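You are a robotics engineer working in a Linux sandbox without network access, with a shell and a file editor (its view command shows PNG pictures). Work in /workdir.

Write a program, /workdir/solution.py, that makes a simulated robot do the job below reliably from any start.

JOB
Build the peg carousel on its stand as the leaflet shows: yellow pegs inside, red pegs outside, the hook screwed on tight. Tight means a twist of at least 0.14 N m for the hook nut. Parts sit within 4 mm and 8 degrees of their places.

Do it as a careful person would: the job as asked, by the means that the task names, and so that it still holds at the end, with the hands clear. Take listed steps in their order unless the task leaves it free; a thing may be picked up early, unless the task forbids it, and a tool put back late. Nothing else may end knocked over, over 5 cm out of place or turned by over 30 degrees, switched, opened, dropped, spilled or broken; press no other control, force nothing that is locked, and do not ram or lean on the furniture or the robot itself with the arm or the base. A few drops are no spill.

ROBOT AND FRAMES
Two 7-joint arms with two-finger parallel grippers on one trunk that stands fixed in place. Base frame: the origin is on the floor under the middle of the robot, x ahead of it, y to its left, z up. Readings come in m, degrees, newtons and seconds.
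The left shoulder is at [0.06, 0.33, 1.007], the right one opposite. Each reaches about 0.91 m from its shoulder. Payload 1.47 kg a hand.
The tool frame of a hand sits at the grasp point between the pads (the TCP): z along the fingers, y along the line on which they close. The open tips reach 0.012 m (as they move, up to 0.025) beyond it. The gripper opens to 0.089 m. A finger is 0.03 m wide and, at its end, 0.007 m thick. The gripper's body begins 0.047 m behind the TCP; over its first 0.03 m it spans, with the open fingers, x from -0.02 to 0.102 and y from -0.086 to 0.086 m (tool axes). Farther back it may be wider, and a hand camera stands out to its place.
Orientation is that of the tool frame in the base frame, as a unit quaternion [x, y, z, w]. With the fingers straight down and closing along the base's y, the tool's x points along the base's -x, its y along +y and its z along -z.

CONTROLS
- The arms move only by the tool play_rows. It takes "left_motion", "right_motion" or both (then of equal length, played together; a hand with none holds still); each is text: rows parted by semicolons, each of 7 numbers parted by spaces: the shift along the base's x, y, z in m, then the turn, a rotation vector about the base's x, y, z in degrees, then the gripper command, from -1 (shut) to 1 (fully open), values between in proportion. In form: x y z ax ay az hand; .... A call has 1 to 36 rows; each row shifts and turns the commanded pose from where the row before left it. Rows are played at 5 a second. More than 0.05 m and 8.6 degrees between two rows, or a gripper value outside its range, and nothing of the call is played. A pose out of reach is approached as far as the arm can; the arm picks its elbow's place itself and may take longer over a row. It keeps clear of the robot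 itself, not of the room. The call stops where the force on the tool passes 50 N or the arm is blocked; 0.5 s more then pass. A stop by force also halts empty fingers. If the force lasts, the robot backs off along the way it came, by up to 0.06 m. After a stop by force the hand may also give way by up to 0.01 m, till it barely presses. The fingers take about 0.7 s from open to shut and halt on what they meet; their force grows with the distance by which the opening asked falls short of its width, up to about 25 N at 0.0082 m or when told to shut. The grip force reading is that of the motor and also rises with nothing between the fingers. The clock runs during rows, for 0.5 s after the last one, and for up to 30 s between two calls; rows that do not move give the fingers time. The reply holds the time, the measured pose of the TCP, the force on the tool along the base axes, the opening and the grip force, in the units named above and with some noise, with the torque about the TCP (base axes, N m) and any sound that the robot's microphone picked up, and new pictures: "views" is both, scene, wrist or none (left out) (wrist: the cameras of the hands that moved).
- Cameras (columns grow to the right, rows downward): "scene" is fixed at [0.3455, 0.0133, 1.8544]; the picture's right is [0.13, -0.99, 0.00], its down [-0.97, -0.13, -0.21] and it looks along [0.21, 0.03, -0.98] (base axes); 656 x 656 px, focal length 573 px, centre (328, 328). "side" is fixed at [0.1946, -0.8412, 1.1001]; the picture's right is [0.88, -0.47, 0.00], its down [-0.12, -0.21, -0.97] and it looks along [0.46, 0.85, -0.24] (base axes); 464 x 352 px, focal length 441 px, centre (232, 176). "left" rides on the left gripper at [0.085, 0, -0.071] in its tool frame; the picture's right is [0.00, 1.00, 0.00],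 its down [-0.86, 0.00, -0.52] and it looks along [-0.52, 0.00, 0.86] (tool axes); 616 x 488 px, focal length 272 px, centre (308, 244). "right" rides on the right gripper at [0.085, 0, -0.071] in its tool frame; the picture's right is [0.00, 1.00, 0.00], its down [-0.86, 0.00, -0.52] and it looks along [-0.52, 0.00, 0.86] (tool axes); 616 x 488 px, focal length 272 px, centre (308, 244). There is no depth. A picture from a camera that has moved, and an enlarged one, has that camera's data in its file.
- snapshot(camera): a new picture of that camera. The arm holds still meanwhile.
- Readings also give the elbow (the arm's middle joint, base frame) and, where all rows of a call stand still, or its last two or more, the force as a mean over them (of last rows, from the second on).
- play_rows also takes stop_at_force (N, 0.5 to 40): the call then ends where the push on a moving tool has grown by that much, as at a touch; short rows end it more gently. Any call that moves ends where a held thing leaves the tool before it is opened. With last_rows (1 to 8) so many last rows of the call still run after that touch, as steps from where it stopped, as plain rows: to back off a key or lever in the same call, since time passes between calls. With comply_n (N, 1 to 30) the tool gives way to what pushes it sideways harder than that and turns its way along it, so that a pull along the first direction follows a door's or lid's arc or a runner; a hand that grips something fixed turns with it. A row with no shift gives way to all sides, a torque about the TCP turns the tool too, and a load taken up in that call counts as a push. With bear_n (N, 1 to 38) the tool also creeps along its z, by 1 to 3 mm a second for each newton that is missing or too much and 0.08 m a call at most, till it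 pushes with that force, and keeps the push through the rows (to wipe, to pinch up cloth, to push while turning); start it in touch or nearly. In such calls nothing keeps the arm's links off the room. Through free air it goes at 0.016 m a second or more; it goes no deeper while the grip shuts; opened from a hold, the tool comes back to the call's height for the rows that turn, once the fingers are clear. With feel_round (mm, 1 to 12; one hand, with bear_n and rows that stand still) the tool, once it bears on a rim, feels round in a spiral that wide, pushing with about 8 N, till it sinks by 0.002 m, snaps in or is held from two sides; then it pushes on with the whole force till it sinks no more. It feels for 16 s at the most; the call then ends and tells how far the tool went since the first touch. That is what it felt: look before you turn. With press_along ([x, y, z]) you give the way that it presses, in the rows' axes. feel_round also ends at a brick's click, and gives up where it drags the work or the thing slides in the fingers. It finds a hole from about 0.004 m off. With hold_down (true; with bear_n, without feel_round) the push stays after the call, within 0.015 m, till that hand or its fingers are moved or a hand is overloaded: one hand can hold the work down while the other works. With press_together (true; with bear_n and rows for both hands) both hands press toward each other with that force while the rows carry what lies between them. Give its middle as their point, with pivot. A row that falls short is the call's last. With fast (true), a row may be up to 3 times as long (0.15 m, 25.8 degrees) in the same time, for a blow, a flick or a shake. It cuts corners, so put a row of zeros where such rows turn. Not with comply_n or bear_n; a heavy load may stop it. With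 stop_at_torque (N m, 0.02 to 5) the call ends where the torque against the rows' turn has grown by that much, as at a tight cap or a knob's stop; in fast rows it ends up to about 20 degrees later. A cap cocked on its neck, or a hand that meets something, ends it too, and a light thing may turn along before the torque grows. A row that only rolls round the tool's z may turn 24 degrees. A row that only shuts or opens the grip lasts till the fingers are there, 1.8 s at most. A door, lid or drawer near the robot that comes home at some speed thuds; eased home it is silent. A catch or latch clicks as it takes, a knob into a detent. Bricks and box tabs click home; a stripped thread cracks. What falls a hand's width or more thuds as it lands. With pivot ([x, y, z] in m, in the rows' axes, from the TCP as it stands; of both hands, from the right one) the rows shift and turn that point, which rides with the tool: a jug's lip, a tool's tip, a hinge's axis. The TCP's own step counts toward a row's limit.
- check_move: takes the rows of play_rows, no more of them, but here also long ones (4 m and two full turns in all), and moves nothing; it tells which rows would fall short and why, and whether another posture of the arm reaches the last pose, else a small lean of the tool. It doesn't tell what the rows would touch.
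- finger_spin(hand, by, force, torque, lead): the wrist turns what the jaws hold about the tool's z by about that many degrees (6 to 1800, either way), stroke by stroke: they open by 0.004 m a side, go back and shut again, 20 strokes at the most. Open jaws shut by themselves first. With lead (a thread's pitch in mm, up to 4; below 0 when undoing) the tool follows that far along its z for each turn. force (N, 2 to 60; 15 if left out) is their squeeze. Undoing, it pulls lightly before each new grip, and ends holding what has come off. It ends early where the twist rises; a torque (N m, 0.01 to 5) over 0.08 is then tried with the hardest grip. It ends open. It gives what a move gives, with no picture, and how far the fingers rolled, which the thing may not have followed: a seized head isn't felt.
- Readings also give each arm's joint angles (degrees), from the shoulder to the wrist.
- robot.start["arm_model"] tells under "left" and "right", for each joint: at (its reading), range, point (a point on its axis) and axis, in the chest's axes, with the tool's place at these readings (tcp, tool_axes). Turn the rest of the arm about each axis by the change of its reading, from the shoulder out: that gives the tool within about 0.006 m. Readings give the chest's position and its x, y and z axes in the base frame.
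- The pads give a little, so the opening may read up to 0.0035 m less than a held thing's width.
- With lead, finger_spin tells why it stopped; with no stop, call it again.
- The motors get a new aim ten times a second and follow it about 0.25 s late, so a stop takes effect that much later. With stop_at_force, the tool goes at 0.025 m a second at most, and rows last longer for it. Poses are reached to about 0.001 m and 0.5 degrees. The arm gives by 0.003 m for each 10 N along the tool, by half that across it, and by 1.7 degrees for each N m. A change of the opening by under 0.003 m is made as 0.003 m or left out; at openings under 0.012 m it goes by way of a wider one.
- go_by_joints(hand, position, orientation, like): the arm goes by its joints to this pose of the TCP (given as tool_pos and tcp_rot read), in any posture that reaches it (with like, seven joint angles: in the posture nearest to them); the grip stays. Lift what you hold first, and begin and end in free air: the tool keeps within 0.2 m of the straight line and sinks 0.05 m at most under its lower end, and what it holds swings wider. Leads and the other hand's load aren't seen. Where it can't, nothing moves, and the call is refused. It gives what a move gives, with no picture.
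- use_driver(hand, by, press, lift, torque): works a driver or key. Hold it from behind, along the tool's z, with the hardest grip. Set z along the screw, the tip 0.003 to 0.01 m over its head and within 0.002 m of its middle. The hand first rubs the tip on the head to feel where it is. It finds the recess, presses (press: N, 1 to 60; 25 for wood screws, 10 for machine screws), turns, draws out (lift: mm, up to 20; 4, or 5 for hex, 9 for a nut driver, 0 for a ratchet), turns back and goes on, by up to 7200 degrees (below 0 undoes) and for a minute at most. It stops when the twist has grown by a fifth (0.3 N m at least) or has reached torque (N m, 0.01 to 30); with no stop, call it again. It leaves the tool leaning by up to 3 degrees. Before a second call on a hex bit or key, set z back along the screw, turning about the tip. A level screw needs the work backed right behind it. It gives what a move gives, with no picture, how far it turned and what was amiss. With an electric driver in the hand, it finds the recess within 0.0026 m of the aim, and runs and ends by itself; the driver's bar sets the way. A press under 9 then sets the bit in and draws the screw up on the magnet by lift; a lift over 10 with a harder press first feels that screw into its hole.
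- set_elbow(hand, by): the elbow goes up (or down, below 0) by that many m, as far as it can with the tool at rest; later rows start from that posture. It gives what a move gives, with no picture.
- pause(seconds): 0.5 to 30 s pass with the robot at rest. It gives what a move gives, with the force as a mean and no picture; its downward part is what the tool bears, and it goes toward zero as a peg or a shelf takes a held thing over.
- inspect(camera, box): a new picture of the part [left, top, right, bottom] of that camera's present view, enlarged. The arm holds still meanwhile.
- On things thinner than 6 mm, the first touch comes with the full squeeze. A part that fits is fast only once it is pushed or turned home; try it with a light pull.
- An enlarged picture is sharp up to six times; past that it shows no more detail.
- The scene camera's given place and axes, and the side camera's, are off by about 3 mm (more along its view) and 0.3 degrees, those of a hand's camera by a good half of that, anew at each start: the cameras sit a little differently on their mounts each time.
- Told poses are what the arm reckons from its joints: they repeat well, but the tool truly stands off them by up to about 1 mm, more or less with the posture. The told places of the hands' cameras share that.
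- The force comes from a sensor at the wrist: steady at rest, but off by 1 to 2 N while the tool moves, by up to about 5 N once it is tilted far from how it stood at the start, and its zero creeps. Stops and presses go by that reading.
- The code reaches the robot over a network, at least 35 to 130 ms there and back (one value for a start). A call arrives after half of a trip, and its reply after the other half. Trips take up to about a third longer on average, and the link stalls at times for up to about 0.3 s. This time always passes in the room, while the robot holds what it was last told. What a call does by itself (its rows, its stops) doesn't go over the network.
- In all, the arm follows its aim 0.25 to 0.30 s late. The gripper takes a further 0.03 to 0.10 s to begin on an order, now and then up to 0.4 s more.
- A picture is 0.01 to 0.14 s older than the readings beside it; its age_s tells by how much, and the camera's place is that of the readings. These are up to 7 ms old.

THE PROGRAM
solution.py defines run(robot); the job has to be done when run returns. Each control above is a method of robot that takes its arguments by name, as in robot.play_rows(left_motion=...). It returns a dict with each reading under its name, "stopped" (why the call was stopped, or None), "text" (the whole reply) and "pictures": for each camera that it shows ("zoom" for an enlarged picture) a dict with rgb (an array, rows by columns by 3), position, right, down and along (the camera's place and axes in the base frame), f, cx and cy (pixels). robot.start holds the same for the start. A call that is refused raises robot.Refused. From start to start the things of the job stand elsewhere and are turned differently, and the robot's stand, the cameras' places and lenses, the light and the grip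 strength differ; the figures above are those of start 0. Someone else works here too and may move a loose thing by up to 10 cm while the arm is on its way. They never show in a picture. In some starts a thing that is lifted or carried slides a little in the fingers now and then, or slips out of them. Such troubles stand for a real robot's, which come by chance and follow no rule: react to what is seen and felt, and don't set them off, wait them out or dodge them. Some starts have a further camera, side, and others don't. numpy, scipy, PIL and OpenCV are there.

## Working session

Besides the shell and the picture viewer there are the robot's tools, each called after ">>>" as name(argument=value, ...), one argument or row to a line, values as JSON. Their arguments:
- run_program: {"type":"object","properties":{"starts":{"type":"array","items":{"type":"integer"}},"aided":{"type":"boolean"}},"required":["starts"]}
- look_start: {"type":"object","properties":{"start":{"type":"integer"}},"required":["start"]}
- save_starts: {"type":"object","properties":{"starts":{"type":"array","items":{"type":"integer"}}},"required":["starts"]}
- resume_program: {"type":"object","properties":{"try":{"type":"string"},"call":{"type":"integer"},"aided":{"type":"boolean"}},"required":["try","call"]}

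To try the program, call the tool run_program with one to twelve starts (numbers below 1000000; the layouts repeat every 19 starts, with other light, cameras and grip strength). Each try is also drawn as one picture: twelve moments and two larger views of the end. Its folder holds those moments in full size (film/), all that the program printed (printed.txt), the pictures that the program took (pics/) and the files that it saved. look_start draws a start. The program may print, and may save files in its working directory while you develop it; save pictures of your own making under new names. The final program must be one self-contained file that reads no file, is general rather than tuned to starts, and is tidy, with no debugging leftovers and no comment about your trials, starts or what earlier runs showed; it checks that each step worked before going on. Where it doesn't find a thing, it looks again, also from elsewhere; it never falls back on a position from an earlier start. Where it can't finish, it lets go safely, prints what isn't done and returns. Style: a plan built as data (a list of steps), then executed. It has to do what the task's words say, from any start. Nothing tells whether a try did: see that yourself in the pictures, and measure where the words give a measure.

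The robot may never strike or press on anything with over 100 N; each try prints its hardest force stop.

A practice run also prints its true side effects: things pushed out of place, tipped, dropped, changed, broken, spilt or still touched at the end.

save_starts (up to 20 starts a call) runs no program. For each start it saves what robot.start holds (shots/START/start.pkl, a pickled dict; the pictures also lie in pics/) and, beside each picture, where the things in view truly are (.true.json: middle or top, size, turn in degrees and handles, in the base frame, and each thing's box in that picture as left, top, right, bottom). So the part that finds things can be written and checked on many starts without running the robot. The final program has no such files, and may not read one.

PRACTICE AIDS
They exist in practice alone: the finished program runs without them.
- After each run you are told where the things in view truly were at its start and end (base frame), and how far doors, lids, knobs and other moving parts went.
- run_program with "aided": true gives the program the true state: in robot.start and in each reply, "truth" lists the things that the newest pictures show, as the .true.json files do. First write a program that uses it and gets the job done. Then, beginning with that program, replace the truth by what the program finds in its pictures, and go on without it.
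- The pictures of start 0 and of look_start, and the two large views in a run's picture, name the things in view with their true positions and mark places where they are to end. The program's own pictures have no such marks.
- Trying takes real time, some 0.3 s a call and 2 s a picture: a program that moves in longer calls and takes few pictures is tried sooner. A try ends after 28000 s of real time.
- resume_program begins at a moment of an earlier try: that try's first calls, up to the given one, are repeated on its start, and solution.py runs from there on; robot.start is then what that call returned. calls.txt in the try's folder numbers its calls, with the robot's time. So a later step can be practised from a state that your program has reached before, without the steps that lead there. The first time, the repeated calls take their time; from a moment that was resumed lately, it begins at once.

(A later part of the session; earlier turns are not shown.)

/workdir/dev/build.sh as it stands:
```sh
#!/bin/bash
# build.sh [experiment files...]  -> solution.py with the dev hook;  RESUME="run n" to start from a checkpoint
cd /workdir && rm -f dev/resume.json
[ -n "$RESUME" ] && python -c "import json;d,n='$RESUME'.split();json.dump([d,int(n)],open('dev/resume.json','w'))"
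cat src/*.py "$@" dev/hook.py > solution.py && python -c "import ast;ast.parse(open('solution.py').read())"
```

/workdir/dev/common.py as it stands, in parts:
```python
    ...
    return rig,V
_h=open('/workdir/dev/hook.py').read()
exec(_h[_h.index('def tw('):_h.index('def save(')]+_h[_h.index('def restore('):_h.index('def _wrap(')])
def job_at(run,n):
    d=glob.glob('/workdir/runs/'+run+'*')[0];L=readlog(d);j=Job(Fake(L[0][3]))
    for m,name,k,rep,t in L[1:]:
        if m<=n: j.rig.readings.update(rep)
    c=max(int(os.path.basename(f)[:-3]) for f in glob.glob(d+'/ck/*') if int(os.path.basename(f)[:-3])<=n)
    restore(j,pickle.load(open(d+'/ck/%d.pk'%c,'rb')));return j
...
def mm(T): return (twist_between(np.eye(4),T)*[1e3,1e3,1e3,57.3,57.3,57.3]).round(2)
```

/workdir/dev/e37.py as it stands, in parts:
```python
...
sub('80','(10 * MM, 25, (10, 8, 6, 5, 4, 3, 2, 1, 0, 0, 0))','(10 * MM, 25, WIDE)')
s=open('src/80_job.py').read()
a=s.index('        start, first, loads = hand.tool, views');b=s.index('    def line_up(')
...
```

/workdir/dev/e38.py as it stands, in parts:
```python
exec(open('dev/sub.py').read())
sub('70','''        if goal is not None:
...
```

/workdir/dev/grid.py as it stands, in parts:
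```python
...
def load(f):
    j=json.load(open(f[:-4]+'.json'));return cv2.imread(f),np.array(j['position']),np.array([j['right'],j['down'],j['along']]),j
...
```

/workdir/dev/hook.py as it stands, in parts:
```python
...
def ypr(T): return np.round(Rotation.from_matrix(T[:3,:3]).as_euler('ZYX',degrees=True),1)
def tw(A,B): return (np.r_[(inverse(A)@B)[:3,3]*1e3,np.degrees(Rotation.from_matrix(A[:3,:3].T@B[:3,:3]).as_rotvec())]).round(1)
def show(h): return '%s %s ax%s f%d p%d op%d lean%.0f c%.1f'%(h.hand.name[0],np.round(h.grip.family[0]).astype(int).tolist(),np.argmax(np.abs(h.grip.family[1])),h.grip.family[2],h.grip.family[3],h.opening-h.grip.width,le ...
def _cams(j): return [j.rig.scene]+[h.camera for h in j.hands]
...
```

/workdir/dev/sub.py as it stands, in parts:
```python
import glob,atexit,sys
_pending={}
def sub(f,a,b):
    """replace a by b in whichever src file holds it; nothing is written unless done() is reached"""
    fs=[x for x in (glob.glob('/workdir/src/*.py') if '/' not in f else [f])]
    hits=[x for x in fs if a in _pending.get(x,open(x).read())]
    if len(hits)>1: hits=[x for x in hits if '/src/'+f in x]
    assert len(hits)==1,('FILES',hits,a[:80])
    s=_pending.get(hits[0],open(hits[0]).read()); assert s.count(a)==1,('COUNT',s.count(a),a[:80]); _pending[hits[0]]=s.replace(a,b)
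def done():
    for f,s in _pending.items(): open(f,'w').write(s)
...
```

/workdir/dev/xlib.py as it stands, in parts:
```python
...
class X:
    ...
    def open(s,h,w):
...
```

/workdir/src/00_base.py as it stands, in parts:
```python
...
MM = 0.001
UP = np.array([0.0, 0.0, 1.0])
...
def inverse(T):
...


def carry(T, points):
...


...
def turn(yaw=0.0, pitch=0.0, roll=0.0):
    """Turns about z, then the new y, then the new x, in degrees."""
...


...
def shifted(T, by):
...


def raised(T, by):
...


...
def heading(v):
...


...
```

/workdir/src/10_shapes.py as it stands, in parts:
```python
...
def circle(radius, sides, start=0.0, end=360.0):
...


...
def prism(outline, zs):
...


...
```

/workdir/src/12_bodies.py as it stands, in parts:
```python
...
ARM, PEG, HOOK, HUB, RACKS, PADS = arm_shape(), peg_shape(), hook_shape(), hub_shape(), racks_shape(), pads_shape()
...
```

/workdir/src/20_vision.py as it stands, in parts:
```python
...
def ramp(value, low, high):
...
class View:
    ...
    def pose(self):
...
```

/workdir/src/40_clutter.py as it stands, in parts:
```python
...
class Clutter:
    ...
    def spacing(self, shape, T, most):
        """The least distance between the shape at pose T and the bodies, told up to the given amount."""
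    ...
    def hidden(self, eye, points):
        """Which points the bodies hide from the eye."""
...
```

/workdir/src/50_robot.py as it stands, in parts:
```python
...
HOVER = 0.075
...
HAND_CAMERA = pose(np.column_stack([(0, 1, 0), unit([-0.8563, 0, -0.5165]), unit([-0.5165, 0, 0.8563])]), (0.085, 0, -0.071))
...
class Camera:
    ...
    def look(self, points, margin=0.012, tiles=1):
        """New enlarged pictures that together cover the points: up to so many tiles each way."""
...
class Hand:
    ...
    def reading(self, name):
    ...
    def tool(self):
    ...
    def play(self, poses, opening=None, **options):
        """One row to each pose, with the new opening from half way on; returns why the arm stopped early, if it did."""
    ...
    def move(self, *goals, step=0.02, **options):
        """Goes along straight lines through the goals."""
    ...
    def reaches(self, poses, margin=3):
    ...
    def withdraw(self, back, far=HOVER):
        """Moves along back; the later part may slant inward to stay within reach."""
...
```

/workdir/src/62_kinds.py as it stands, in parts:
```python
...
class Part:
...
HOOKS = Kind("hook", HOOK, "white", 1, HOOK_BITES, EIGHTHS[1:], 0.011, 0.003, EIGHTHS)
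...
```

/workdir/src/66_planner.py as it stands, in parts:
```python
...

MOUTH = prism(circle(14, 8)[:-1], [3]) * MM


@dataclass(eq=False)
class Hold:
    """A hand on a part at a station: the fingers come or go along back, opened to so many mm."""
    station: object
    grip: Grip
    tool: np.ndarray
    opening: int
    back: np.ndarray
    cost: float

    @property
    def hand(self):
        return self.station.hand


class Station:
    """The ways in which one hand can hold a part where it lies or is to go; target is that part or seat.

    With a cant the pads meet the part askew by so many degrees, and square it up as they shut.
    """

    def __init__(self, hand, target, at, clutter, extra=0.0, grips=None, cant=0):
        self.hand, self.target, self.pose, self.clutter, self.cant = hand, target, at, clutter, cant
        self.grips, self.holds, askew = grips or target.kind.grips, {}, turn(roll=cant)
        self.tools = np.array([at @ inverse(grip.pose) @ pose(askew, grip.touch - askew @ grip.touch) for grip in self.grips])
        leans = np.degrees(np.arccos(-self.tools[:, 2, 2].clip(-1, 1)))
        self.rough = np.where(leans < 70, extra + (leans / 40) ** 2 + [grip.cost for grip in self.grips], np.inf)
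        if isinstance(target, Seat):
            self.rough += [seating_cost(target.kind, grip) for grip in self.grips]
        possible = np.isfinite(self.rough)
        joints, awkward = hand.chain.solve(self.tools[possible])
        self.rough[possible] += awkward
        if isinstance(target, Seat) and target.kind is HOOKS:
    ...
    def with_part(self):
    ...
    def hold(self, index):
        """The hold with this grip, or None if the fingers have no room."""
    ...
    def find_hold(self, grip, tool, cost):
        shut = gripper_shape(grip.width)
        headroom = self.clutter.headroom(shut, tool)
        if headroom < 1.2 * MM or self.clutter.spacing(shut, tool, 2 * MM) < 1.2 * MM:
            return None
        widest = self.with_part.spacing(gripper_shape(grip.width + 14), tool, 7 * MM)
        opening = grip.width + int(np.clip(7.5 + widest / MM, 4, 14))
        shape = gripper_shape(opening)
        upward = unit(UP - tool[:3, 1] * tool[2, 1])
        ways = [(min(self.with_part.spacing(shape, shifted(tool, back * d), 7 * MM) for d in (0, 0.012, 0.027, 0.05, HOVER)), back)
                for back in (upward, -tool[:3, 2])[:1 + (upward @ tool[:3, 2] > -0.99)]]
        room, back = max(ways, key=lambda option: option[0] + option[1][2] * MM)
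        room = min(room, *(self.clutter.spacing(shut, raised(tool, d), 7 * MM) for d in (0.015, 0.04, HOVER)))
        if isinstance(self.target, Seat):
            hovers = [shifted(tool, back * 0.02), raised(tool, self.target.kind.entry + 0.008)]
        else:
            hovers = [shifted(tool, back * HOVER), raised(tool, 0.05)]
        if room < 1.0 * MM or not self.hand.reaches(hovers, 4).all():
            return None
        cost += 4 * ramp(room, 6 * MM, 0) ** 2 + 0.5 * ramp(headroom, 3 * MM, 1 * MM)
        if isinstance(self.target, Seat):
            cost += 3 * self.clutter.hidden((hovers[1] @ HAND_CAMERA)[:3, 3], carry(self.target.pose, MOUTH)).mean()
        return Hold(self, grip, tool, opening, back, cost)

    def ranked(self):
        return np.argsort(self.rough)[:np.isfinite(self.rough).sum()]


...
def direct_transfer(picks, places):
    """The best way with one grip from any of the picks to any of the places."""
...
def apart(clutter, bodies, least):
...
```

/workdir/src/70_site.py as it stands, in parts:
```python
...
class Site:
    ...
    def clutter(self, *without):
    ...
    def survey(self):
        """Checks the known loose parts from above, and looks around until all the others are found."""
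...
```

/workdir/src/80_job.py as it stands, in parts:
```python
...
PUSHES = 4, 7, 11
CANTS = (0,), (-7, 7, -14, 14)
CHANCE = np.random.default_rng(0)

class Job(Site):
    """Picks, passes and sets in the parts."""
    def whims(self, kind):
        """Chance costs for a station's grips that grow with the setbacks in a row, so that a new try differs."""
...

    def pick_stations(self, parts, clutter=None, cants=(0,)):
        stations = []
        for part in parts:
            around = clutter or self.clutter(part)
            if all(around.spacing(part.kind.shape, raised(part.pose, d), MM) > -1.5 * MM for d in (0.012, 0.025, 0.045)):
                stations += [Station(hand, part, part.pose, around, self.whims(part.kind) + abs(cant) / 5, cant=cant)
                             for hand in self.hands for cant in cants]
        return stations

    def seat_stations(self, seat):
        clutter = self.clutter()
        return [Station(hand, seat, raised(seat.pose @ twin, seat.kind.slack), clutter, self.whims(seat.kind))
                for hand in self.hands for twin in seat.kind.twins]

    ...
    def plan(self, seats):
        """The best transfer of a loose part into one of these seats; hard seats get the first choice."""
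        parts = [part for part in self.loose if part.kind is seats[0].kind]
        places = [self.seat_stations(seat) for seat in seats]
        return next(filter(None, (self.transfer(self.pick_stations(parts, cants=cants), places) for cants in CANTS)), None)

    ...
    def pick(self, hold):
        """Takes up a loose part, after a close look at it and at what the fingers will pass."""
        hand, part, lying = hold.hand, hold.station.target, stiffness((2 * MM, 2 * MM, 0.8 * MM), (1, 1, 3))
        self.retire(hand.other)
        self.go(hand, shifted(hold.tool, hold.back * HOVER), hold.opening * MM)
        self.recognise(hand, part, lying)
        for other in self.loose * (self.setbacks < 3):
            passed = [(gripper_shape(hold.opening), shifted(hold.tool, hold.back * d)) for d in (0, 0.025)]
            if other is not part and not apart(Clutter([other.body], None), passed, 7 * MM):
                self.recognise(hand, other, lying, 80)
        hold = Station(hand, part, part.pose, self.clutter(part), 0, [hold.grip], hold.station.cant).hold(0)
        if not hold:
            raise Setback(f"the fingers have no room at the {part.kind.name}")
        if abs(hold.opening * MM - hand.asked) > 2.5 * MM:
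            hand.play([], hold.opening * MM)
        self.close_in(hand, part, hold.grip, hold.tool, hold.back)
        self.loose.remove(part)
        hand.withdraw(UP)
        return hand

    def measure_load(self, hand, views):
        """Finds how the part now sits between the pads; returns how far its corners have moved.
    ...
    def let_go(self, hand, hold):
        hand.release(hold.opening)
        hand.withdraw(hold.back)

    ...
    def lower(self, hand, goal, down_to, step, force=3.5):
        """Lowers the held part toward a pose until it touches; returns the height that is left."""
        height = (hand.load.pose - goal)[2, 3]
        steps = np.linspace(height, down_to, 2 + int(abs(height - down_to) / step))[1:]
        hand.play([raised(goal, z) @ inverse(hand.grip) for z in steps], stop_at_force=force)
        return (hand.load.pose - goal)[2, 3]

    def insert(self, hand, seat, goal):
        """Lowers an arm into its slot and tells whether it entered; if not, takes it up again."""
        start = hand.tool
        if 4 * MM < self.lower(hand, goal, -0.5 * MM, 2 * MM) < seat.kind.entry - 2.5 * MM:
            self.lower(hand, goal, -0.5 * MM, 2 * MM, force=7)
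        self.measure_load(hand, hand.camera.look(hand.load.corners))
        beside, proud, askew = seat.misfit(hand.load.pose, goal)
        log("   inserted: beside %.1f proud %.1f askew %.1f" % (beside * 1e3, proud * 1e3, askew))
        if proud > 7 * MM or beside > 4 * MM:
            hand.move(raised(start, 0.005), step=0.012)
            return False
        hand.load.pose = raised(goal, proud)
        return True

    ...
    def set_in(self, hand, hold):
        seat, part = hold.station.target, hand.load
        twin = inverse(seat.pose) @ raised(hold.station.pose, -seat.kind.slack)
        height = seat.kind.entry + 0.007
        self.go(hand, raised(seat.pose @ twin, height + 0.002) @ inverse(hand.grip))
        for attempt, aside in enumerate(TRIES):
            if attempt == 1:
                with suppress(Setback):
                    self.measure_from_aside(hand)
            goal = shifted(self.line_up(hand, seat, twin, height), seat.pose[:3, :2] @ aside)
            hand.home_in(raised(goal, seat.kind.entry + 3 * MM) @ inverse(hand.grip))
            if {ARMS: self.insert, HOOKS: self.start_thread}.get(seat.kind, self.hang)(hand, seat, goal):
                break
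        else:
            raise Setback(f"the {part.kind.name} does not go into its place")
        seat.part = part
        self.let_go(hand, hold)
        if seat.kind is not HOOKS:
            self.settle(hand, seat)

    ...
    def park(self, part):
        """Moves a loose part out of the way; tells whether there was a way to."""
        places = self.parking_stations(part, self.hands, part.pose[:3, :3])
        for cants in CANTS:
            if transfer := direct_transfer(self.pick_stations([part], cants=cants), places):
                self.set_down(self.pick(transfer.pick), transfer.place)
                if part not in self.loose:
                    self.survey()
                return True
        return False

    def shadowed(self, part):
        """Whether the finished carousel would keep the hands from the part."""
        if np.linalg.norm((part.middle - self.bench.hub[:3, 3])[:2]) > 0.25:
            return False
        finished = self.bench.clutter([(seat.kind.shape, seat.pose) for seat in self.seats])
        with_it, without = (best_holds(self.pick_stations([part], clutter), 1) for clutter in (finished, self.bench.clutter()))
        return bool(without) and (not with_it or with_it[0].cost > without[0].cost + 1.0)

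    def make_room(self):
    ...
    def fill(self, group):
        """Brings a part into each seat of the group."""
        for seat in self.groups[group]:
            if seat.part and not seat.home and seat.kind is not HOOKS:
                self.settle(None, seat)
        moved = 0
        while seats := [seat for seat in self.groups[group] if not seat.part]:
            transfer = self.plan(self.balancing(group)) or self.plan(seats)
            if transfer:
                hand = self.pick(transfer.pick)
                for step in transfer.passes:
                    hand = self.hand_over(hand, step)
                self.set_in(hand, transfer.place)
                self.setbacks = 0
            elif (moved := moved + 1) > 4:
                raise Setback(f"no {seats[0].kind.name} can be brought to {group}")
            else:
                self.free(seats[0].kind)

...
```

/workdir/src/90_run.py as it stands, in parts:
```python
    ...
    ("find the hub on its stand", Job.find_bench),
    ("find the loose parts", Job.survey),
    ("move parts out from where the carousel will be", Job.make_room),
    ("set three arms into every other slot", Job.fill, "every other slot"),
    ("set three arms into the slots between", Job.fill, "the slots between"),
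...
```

View /workdir/dev/m1.png

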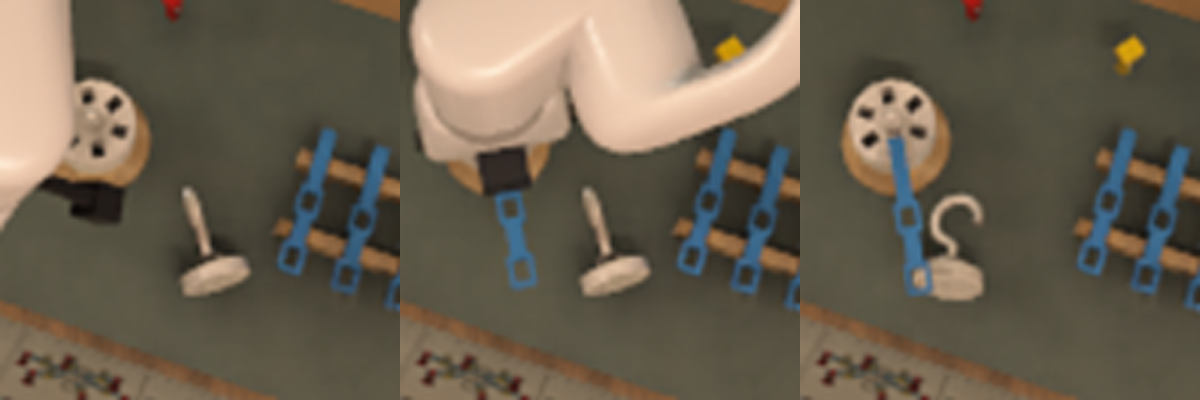

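```bash
cd /workdir && cp -r src bak/src_038 && cat src/40_clutter.py | head -37; cat dev/dry.py | head -30; sed -n 1,158p src/10_shapes.py | grep -n "def .*_shape" -A12 | sed -n 1,70p | cut -c1-190
```

```text
# ---------------------------------------------------------------- keeping clear

class Clutter:
    """Bodies to keep clear of, as (shape, pose), and the ground as a function of points."""

    def __init__(self, bodies, ground):
        self.bodies, self.ground = list(bodies), ground
        points = np.vstack([carry(T, shape.cloud) for shape, T in bodies] or [np.zeros((0, 3))])
        self.points = points[np.argsort(points[:, 2])].astype(np.float32)
        self.heights = self.points[:, 2].copy()

    def plus(self, *bodies):
        return Clutter(self.bodies + list(bodies), self.ground)

    def headroom(self, shape, T):
        """How far the shape at pose T is above the ground."""
        corners = carry(T, shape.corners)
        return (corners[:, 2] - self.ground(corners)).min()

    def spacing(self, shape, T, most):
        """The least distance between the shape at pose T and the bodies, told up to the given amount."""
        corners = carry(T, shape.corners)
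        low, high = corners.min(0) - max(most, 0), corners.max(0) + max(most, 0)
        near = self.points[slice(*np.searchsorted(self.heights, np.float32([low[2], high[2]])))]
        near = near[(near[:, 0] > low[0]) & (near[:, 0] < high[0]) & (near[:, 1] > low[1]) & (near[:, 1] < high[1])]
        return min(most, shape.distance(within(T, near)).min()) if len(near) else most

    def hidden(self, eye, points):
        """Which points the bodies hide from the eye."""
        return np.min([shape.first_hit(within(T, eye), within(T, points)) for shape, T in self.bodies], axis=0) < 1

    def gap(self, shape, T, most=0.02):
        return self.spacing(shape, T, min(most, self.headroom(shape, T)))


exec(open('/workdir/dev/t10.py').read())
class Dry(Job):
    def pick(s,hold):
        s.cur=hold.station.target;s.loose.remove(s.cur);s.note='%s%s%.0f'%(s.cur.kind.name[0],'/'*bool(hold.station.cant),hold.cost);s.first=hold;return hold.hand
    def hand_over(s,hand,step): s.note+='~';return step.taker
    def set_in(s,hand,hold):
        seat=hold.station.target;seat.part,seat.home=s.cur,True;s.cur.pose=raised(hold.station.pose,-seat.kind.slack);s.out.append(s.note+'>%.0f'%hold.cost)
        if seat.kind.shape is PEG:
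            t=[(seat.part,carry(seat.pose,seat.kind.crown)),s.arm_end(s.arm_seats.index(seat.host)+3)];parts,pts=zip(*t)
            if not pressing_poses(s.hands,pts,s.clutter(*parts)): s.out.append('NOPRESS')
    def set_down(s,hand,hold): s.cur.pose=hold.station.pose;s.loose.append(s.cur);s.out.append('('+s.note+')')
def dry(run):
    d=glob.glob('/workdir/runs/'+run)[0];cks=sorted(int(os.path.basename(f)[:-3]) for f in glob.glob(d+'/ck/*'))
    tags={c:pickle.load(open(d+'/ck/%d.pk'%c,'rb'))['tag'] for c in cks};s=[c for c in cks if tags[c]=='survey'][0]
    j,V=views_for(run,s,[c for c in cks if tags[c]=='bench'][0]+1,s)
    if any(map(j.lacking,KINDS)): j.search(V)
    j.__class__=Dry;j.out=[];j.setbacks=0;return j
if __name__=='__main__':
  for run in sys.argv[1:]:
    j=dry(run);t=time.time()
    try:
        j.make_room()
        for g in j.groups: j.out.append('|');j.fill(g)
    except Setback as e: j.out.append('FAIL %s'%e);pickle.dump([(p.kind.name,p.pose) for p in j.loose],open('/tmp/left_%s.pk'%run,'wb'))
    print(run,'%.0fs'%(time.time()-t),*j.out,flush=True)
108:def arm_shape(bar=6.0, high=12.0, back=7.0, inner=54.0, outer=100.0, hole=(7.9, 5.8), frame=(11.5, 9.5),
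109-              tenon=(6.0, 4.5, 20.0), lead=(1.5, 1.5, 3.0)):
110-    """Origin where the tenon meets the bar; x along the bar, z up."""
111-    pieces = [box((-back, inner - hole[0]), (-bar, bar), (0, high)),
112-              box((inner + hole[0], outer - hole[0]), (-bar, bar), (0, high)),
113-              np.vstack([box((-tenon[0], tenon[0]), (-tenon[1], tenon[1]), (lead[2] - tenon[2], 1)),
114-                         box((lead[0] - tenon[0], tenon[0] - lead[0]), (lead[1] - tenon[1], tenon[1] - lead[1]), [-tenon[2]])])]
115-    corner = np.array(frame) - 2 + circle(2, 2, 0, 90)
116-    rim = np.vstack([corner * sign for sign in itertools.product((1, -1), repeat=2)])
117-    for middle, axis, sign in itertools.product((inner, outer), (0, 1), (1, -1)):
118-        wall = rim.copy()
119-        wall[:, axis] = sign * np.maximum(rim[:, axis], hole[axis])
120-        pieces.append(prism(wall + (middle, 0), (0, high)))
--
124:def peg_shape(head=(10.0, 8.0, 11.0), radius=2.0, half=4.5, top=7.35, waist=(5.0, 30.0), toe=(5.0, 44.0),
125-              tip=(3.4, 50.0)):
126-    """Origin under the head's middle; x along the head's long side, z up."""
127-    core = box((radius - head[0], head[0] - radius), (radius - head[1], head[1] - radius), (radius, head[2] - radius))
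128-    sections = [box((-w, w), (-half, half), [-z]) for w, z in ((top, -1), waist, toe, tip)]
129-    return Shape([(core[:, None] + ball(radius, 30)).reshape(-1, 3), np.vstack(sections[:2]), np.vstack(sections[1:])], 1.5)
130-
131-
132:def hook_shape(disc=(27.0, 12.0), boss=(11.0, 22.0), wire=4.0, stem=35.0, ring=(0.0, 57.0, 19.0), span=(-60.0, 190.5), bevel=1.2):
133-    """Origin under the disc's middle; z along the stem, x toward the ring's closed side."""
134-    arc = circle(ring[2], 12, *span) + ring[:2]
135-    path = np.vstack([(0, boss[1] - 1), (0, stem), arc])
136-    steps = np.diff(path, axis=0)
137-    steps /= np.linalg.norm(steps, axis=1, keepdims=True)
138-    ways = np.vstack([steps[:1], steps[1:] + steps[:-1], steps[-1:]])
139-    hoops = [[(x - u * way[1], v, z + u * way[0]) for u, v in circle(wire, 12)[:-1]]
140-             for (x, z), way in zip(path, map(unit, ways))]
141-    return Shape([lathe([(disc[0] - bevel, 0), (disc[0], bevel), (disc[0], disc[1] - bevel), (disc[0] - bevel, disc[1])]),
142-                  lathe([(boss[0], disc[1] - 1), (boss[0], boss[1] - 1), (boss[0] - 1, boss[1])], 16),
143-                  *[a + b for a, b in zip(hoops, hoops[1:])]], 2.0)
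144-
--
146:def hub_shape(radius=34.0, at=22.0, slot=(6.4, 4.9), boss=(8.0, 12.0), stud=(4.0, 23.0), deep=69.0):
147-    """Origin in the middle of the top face; x toward a slot. Its edges are the rims of that face."""
148-    shape = Shape([lathe([(radius, -35), (radius, 0)], 48), lathe([(boss[0], -1), boss], 16),
149-                   lathe([(stud[0], 0), stud], 12), lathe([(26, -deep), (26, -30)], 16),
150-                   lathe([(44, -deep), (44, 9 - deep)], 24)])
151-    samples = [(radius * turn(a)[:, 0], turn(a)[:, 1], UP, turn(a)[:, 0]) for a in range(0, 360, 3)]
152-    for place, side, share in itertools.product(range(0, 360, 60), range(4), np.linspace(-0.75, 0.75, 6)):
153-        out, along = turn(place + 90 * side).T[:2]
154-        point = at * turn(place)[:, 0] + slot[side % 2] * out + share * slot[1 - side % 2] * along
155-        samples.append((point, along, UP, -out))
156-    point, *directions = np.array(samples).transpose(1, 0, 2)
157-    shape.edges = (point * MM, *directions)
158-    return shape
```

```bash
cd /workdir && tail -4 src/12_bodies.py | cut -c1-200; sed -n 1,106p src/10_shapes.py | grep -n "class Shape" -A62 | cut -c1-170 | grep -n "cloud\|def \|\"\"\"" 
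```

```text
MAT = Shape([box((-165, 165), (-440, 440), (-9, 0))], 3.0)
MAT.cloud = MAT.edges[0]
LEAFLET = Shape([[(x, y, z) for x, z in ((175, -9), (323, 248), (327, -9)) for y in (-212, 212)]], 7.0)
TABLE = box((-207, 375), (-510, 510), [-9]) * MM
2:6-    """A union of convex pieces, each given by the points (in mm) that span it."""
4:8-    def __init__(self, pieces, spacing=2.0):
14:18-    def distance(self, points):
15:19-        """How far each point is outside at the least; negative inside."""
19:23-    def first_hit(self, eye, points):
20:24-        """Where the ray from the eye through each point (at 1) enters the shape; inf if it misses."""
35:39-    def edges(self):
36:40-        """Samples along the outer edges: point, direction and the normals of both faces."""
56:60-    def cloud(self):
57:61-        """Points that cover the surface, about one and a half spacings apart."""
```

```bash
cd /workdir && cat > dev/e39.py <<'E'
exec(open('dev/sub.py').read())
sub('66','''MOUTH = prism(circle(14, 8)[:-1], [3]) * MM
''','''MOUTH = prism(circle(14, 8)[:-1], [3]) * MM
STRAIGHT_UP = (np.zeros(3),)
SLIDES = (*STRAIGHT_UP, *(turn(a)[:, 0] * d + UP * 2 * MM for d in (0.02, 0.04, 0.07) for a in range(0, 360, 30)))


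def way_out(T, slide):
    """Poses on the way of something that slides from pose T and is then lifted."""
    shares = np.linspace(0, 1, 1 + round(np.linalg.norm(slide) / 0.01))[1:]
    return [shifted(T, slide * share) for share in shares] + [raised(shifted(T, slide), d) for d in (0.012, 0.025, 0.045, 0.06, HOVER)]
''')
sub('66','''    """A hand on a part at a station: the fingers come or go along back, opened to so many mm."""
    station: object
    grip: Grip
    tool: np.ndarray
    opening: int
    back: np.ndarray
    cost: float
''','''    """A hand on a part at a station: the fingers, opened to so many mm, come from or go so far along back."""
    station: object
    grip: Grip
    tool: np.ndarray
    opening: int
    back: np.ndarray
    far: float
    slide: np.ndarray
    cost: float
''')
sub('66','''    With a cant the pads meet the part askew by so many degrees, and square it up as they shut.
    """

    def __init__(self, hand, target, at, clutter, extra=0.0, grips=None, cant=0):
        self.hand, self.target, self.pose, self.clutter, self.cant = hand, target, at, clutter, cant
''','''    With a cant the pads meet the part askew by so many degrees, and square it up as they shut.
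    Slides are the ways along which the part has room to be drawn out before it is lifted.
    """

    def __init__(self, hand, target, at, clutter, extra=0.0, grips=None, cant=0, slides=STRAIGHT_UP):
        self.hand, self.target, self.pose, self.clutter, self.cant, self.slides = hand, target, at, clutter, cant, slides
''')
s=open('src/66_planner.py').read()
a=s.index('        ways = [(min(self.with_part');b=s.index('    def ranked(')
sub('66',s[a:b],'''        ways = [self.way_in(shape, tool, back) for back in (upward, -tool[:3, 2])[:1 + (upward @ tool[:3, 2] > -0.99)]]
        room, back, far = max(ways, key=lambda option: option[0] + option[1][2] * MM)
        for slide in self.slides if room >= MM else ():
            if apart(self.clutter, [(shut, T) for T in way_out(tool, slide)], 3 * MM if slide.any() else MM):
                room = min(room, *(self.clutter.spacing(shut, T, 7 * MM) for T in way_out(tool, slide)[::2]))
                break
        else:
            return None
        if isinstance(self.target, Seat):
            hovers = [shifted(tool, back * 0.02), raised(tool, self.target.kind.entry + 0.008)]
        else:
            hovers = [shifted(tool, back * far), shifted(tool, slide), shifted(tool, slide + UP * 0.05)]
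        if not self.hand.reaches(hovers, 4).all():
            return None
        cost += 4 * ramp(room, 6 * MM, 0) ** 2 + 0.5 * ramp(headroom, 3 * MM, 1 * MM) + 20 * (np.linalg.norm(slide) + far - HOVER)
        if isinstance(self.target, Seat):
            cost += 3 * self.clutter.hidden((hovers[1] @ HAND_CAMERA)[:3, 3], carry(self.target.pose, MOUTH)).mean()
        return Hold(self, grip, tool, opening, back, far, slide, cost)

    def way_in(self, opened, tool, back):
        """The room that the open fingers have along back, and from how far out they can come down from above."""
        room = 7 * MM
        for far in (0, 0.012, 0.027, 0.05, HOVER, 0.095, 0.115, 0.135):
            hover = shifted(tool, back * far)
            room = min(room, self.with_part.spacing(opened, hover, 7 * MM))
            if room < MM or far >= HOVER and apart(self.with_part, [(opened, raised(hover, d)) for d in (0.02, 0.05)], 4 * MM):
                return room, back, far
        return 0, back, far

''')
sub('80','''CANTS = (0,), (-7, 7, -14, 14)
''','''KNACKS = ((0,), STRAIGHT_UP), ((0,), SLIDES), ((-7, 7, -14, 14), SLIDES)
''')
s=open('src/80_job.py').read()
a=s.index('    def pick_stations(');b=s.index('    def seat_stations(')
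sub('80',s[a:b],'''    def pick_stations(self, parts, cants=(0,), slides=STRAIGHT_UP, clutter=None):
        stations = []
        for part in parts:
            around, shape = clutter or self.clutter(part), part.kind.shape
            least = min(around.spacing(shape, part.pose, 2 * MM), 2 * MM) - 0.5 * MM
            free = [slide for slide in slides
                    if apart(around, [(shape, T) for T in way_out(part.pose, slide)], least if slide.any() else -1.5 * MM)]
            stations += [Station(hand, part, part.pose, around, self.whims(part.kind) + abs(cant) / 5, cant=cant, slides=free)
                         for hand in self.hands for cant in cants if free]
        return stations

''')
sub('80','self.pick_stations(parts, cants=cants), places) for cants in CANTS)','self.pick_stations(parts, *knack), places) for knack in KNACKS)')
sub('80','''        for cants in CANTS:
            if transfer := direct_transfer(self.pick_stations([part], cants=cants), places):''','''        for knack in KNACKS:
            if transfer := direct_transfer(self.pick_stations([part], *knack), places):''')
sub('80','self.pick_stations([part], clutter), 1)','self.pick_stations([part], clutter=clutter), 1)')
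sub('80','shifted(hold.tool, hold.back * HOVER), hold.opening','shifted(hold.tool, hold.back * hold.far), hold.opening')
sub('80','''        hold = Station(hand, part, part.pose, self.clutter(part), 0, [hold.grip], hold.station.cant).hold(0)
''','''        hold = Station(hand, part, part.pose, self.clutter(part), 0, [hold.grip], hold.station.cant, hold.station.slides).hold(0)
''')
sub('80','''        self.loose.remove(part)
        hand.withdraw(UP)
''','''        self.loose.remove(part)
        if hold.slide.any():
            hand.move(shifted(hand.tool, UP * 2 * MM), shifted(hand.tool, hold.slide), step=0.005)
        hand.withdraw(UP)
''')
sub('80','hand.withdraw(hold.back)','hand.withdraw(hold.back, hold.far)')
# lower: a stop that leaves no force is no touch
s=open('src/80_job.py').read()
a=s.index('        """Lowers the held part toward');b=s.index('    def insert(')
sub('80',s[a:b],'''        """Lowers the held part toward a pose until it touches and stays in touch; returns the height that is left."""
        free = hand.reading("contact_force")
        for _ in range(3):
            height = (hand.load.pose - goal)[2, 3]
            steps = np.linspace(height, down_to, 2 + int(abs(height - down_to) / step))[1:]
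            stopped = hand.play([raised(goal, z) @ inverse(hand.grip) for z in steps], stop_at_force=force)
            if not stopped or np.linalg.norm(hand.reading("contact_force") - free) > 1.2:
                break
        return (hand.load.pose - goal)[2, 3]

''')
sub('80','''        self.measure_load(hand, hand.camera.look(hand.load.corners))
        beside''','''        with suppress(Setback):
            self.measure_load(hand, hand.camera.look(hand.load.corners))
        beside''')
sub('80','''        """Brings a part into each seat of the group."""
''','''        """Brings a part into each seat of the group, after a look at where the loose parts lie by now."""
        if not all(seat.part for seat in self.groups[group]):
            self.survey()
            self.make_room()
''')
sub('90','''    ("find the loose parts", Job.survey),
    ("move parts out from where the carousel will be", Job.make_room),
''','')
sub('dev/hook.py',"op%d lean%.0f c%.1f'%(","op%d lean%.0f c%.1f%s'%(")
sub('dev/hook.py',"[:3,2]),h.cost)","[:3,2]),h.cost,' far%d'%(h.far*1e3)*(h.far>HOVER)+' slide%s'%(h.slide[:2]*1e3).round()*bool(h.slide.any()))")
done()
E
python dev/e39.py && dev/build.sh && cat > dev/t12.py <<'E'
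exec(open('/workdir/dev/common.py').read())
# coverage: one part dropped at random near the carousel
run,n=sys.argv[1],int(sys.argv[2]);stage=int(sys.argv[3]);N=int(sys.argv[4])
j=job_at(run,n);j.setbacks=0;rng=np.random.default_rng(stage)
class Done(Exception): pass
def pick(hold): raise Done(show(hold))
j.pick=pick
if stage==0:
    print([ (p.kind.name,p.pose[:3,3].round(3),ypr(p.pose)) for p in j.loose if p.kind is HOOKS]);t=time.time();r=j.plan(j.groups['the stud']);print(r and (show(r.pick),show(r.place),len(r.passes)),time.time()-t);sys.exit()
order=j.arm_seats+j.groups['the stud']+j.groups['the inner holes']+j.groups['the outer holes']
for k,s in enumerate(order): s.part=Part(s.kind,s.pose) if k<stage else None
j.loose=[];seat=order[stage];kind=seat.kind;group=[g for g in j.groups.values() if seat in g][0]
ATT={PEG:[turn(),turn(0,-84),turn(0,-87,0)@turn(90),turn(0,-84)],HOOK:[turn(),turn(-93,-67,-102),turn(-145,-85,-179)],ARM:[turn(0,11),turn(0,-2,90),turn(0,0,180),turn(0,-2,-90)]}[kind.shape]
res=[]
for k in range(N):
    while True:
        a=k%len(ATT);R=turn(rng.uniform(0,360))@ATT[a];r=0.15*np.sqrt(rng.uniform(0.1,1));az=rng.uniform(0,360)
        T=pose(R,j.bench.hub[:3,3]+turn(az)[:,0]*r-R@kind.shape.middle);T=raised(T,j.bench.mat[2,3]-carry(T,kind.shape.corners)[:,2].min())
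        if j.clutter().spacing(kind.shape,T,2*MM)>MM: break
    p=Part(kind,T);j.loose=[p];t=time.time()
    try: ok=j.park(p);out='--'
    except Done as e: out=str(e)
    if out=='--':
        tr=j.plan([s for s in group if not s.part]);out=('T '+show(tr.pick)) if tr else 'FAIL'
    res.append(out!='FAIL')
    if out=='FAIL' or '-v' in sys.argv: print(kind.name,'att',a,'r%d az%d'%(r*1e3,az),'dir%d'%((heading(R[:,2 if kind.shape is not ARM else 0])-az+180)%360-180),out,'%.0fs'%(time.time()-t),flush=True)
    j.loose=[]
print('stage',stage,sum(res),'/',N)
E
python dev/t12.py 038_start37 206 0 1; (python dev/t12.py 038_start37 206 6 18 > /tmp/a.txt &  python dev/t12.py 038_start37 206 12 24 >/tmp/b.txt; wait); cat /tmp/a.txt /tmp/b.txt
```

```text
edited ['66_planner.py', '80_job.py', '90_run.py', 'hook.py']
[('hook', array([0.681, 0.069, 0.775]), array([-72.24,  21.54, 106.86]))]
('r [-15, 15, 6] ax2 f1 p300 op12 lean17 c1.2 slide[-10.  17.]', 'l [0, 0, 57] ax1 f1 p0 op14 lean0 c0.0', 1) 14.707237482070923
stage 6 18 / 18
yellow peg att 2 r67 az322 dir98 FAIL 17s
yellow peg att 0 r108 az333 dir26 FAIL 21s
stage 12 22 / 24
```

```bash
cd /workdir && ls && ls src dev | head -120 && cat dev/build.sh && wc -l src/*
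```

```text
bak
dev
pics
runs
shots
solution.py
src
start0
dev:
armstat.py
build.sh
col.pkl
common.py
d2.sh
diag.sh
dimfit.py
dims0.py
dims1.py
dims2.py
dry.py
e37.py
e38.py
e39.py
fits.py
grid.py
hook.py
hubs.pkl
kin0.py
m0.png
m1.png
m2.png
mont.py
ortho_all.py
p0.pkl
p1.pkl
pc.py
pick.py
pk.py
sub.py
t10.py
t11.py
t12.py
t5.py
t6.py
t7.py
t8.py
t9.py
t_cal.py
t_cal2.py
t_cmd.py
t_dbg.py
t_dbg2.py
t_dbg3.py
t_hook.py
t_hookdim.py
t_hub.py
t_kin.py
t_pair.py
t_plan.py
t_plan2.py
t_star.py
x1.py
x10.py
x11.py
x12.py
x13.py
x2.py
x3.py
x4.py
x5.py
x6.py
x7.py
x8.py
x9.py
xlib.py
xs.py
xt.py

src:
00_base.py
10_shapes.py
12_bodies.py
20_vision.py
30_kinematics.py
40_clutter.py
50_robot.py
60_bench.py
62_kinds.py
64_survey.py
66_planner.py
70_site.py
80_job.py
90_run.py
#!/bin/bash
# build.sh [experiment files...]  -> solution.py with the dev hook;  RESUME="run n" to start from a checkpoint
cd /workdir && rm -f dev/resume.json
[ -n "$RESUME" ] && python -c "import json;d,n='$RESUME'.split();json.dump([d,int(n)],open('dev/resume.json','w'))"
cat src/*.py "$@" dev/hook.py > solution.py && python -c "import ast;ast.parse(open('solution.py').read())"
   126 src/00_base.py
   158 src/10_shapes.py
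    53 src/12_bodies.py
   315 src/20_vision.py
    76 src/30_kinematics.py
    59 src/40_clutter.py
   248 src/50_robot.py
    74 src/60_bench.py
   124 src/62_kinds.py
   172 src/64_survey.py
   281 src/66_planner.py
   237 src/70_site.py
   578 src/80_job.py
    39 src/90_run.py
  2540 total
```

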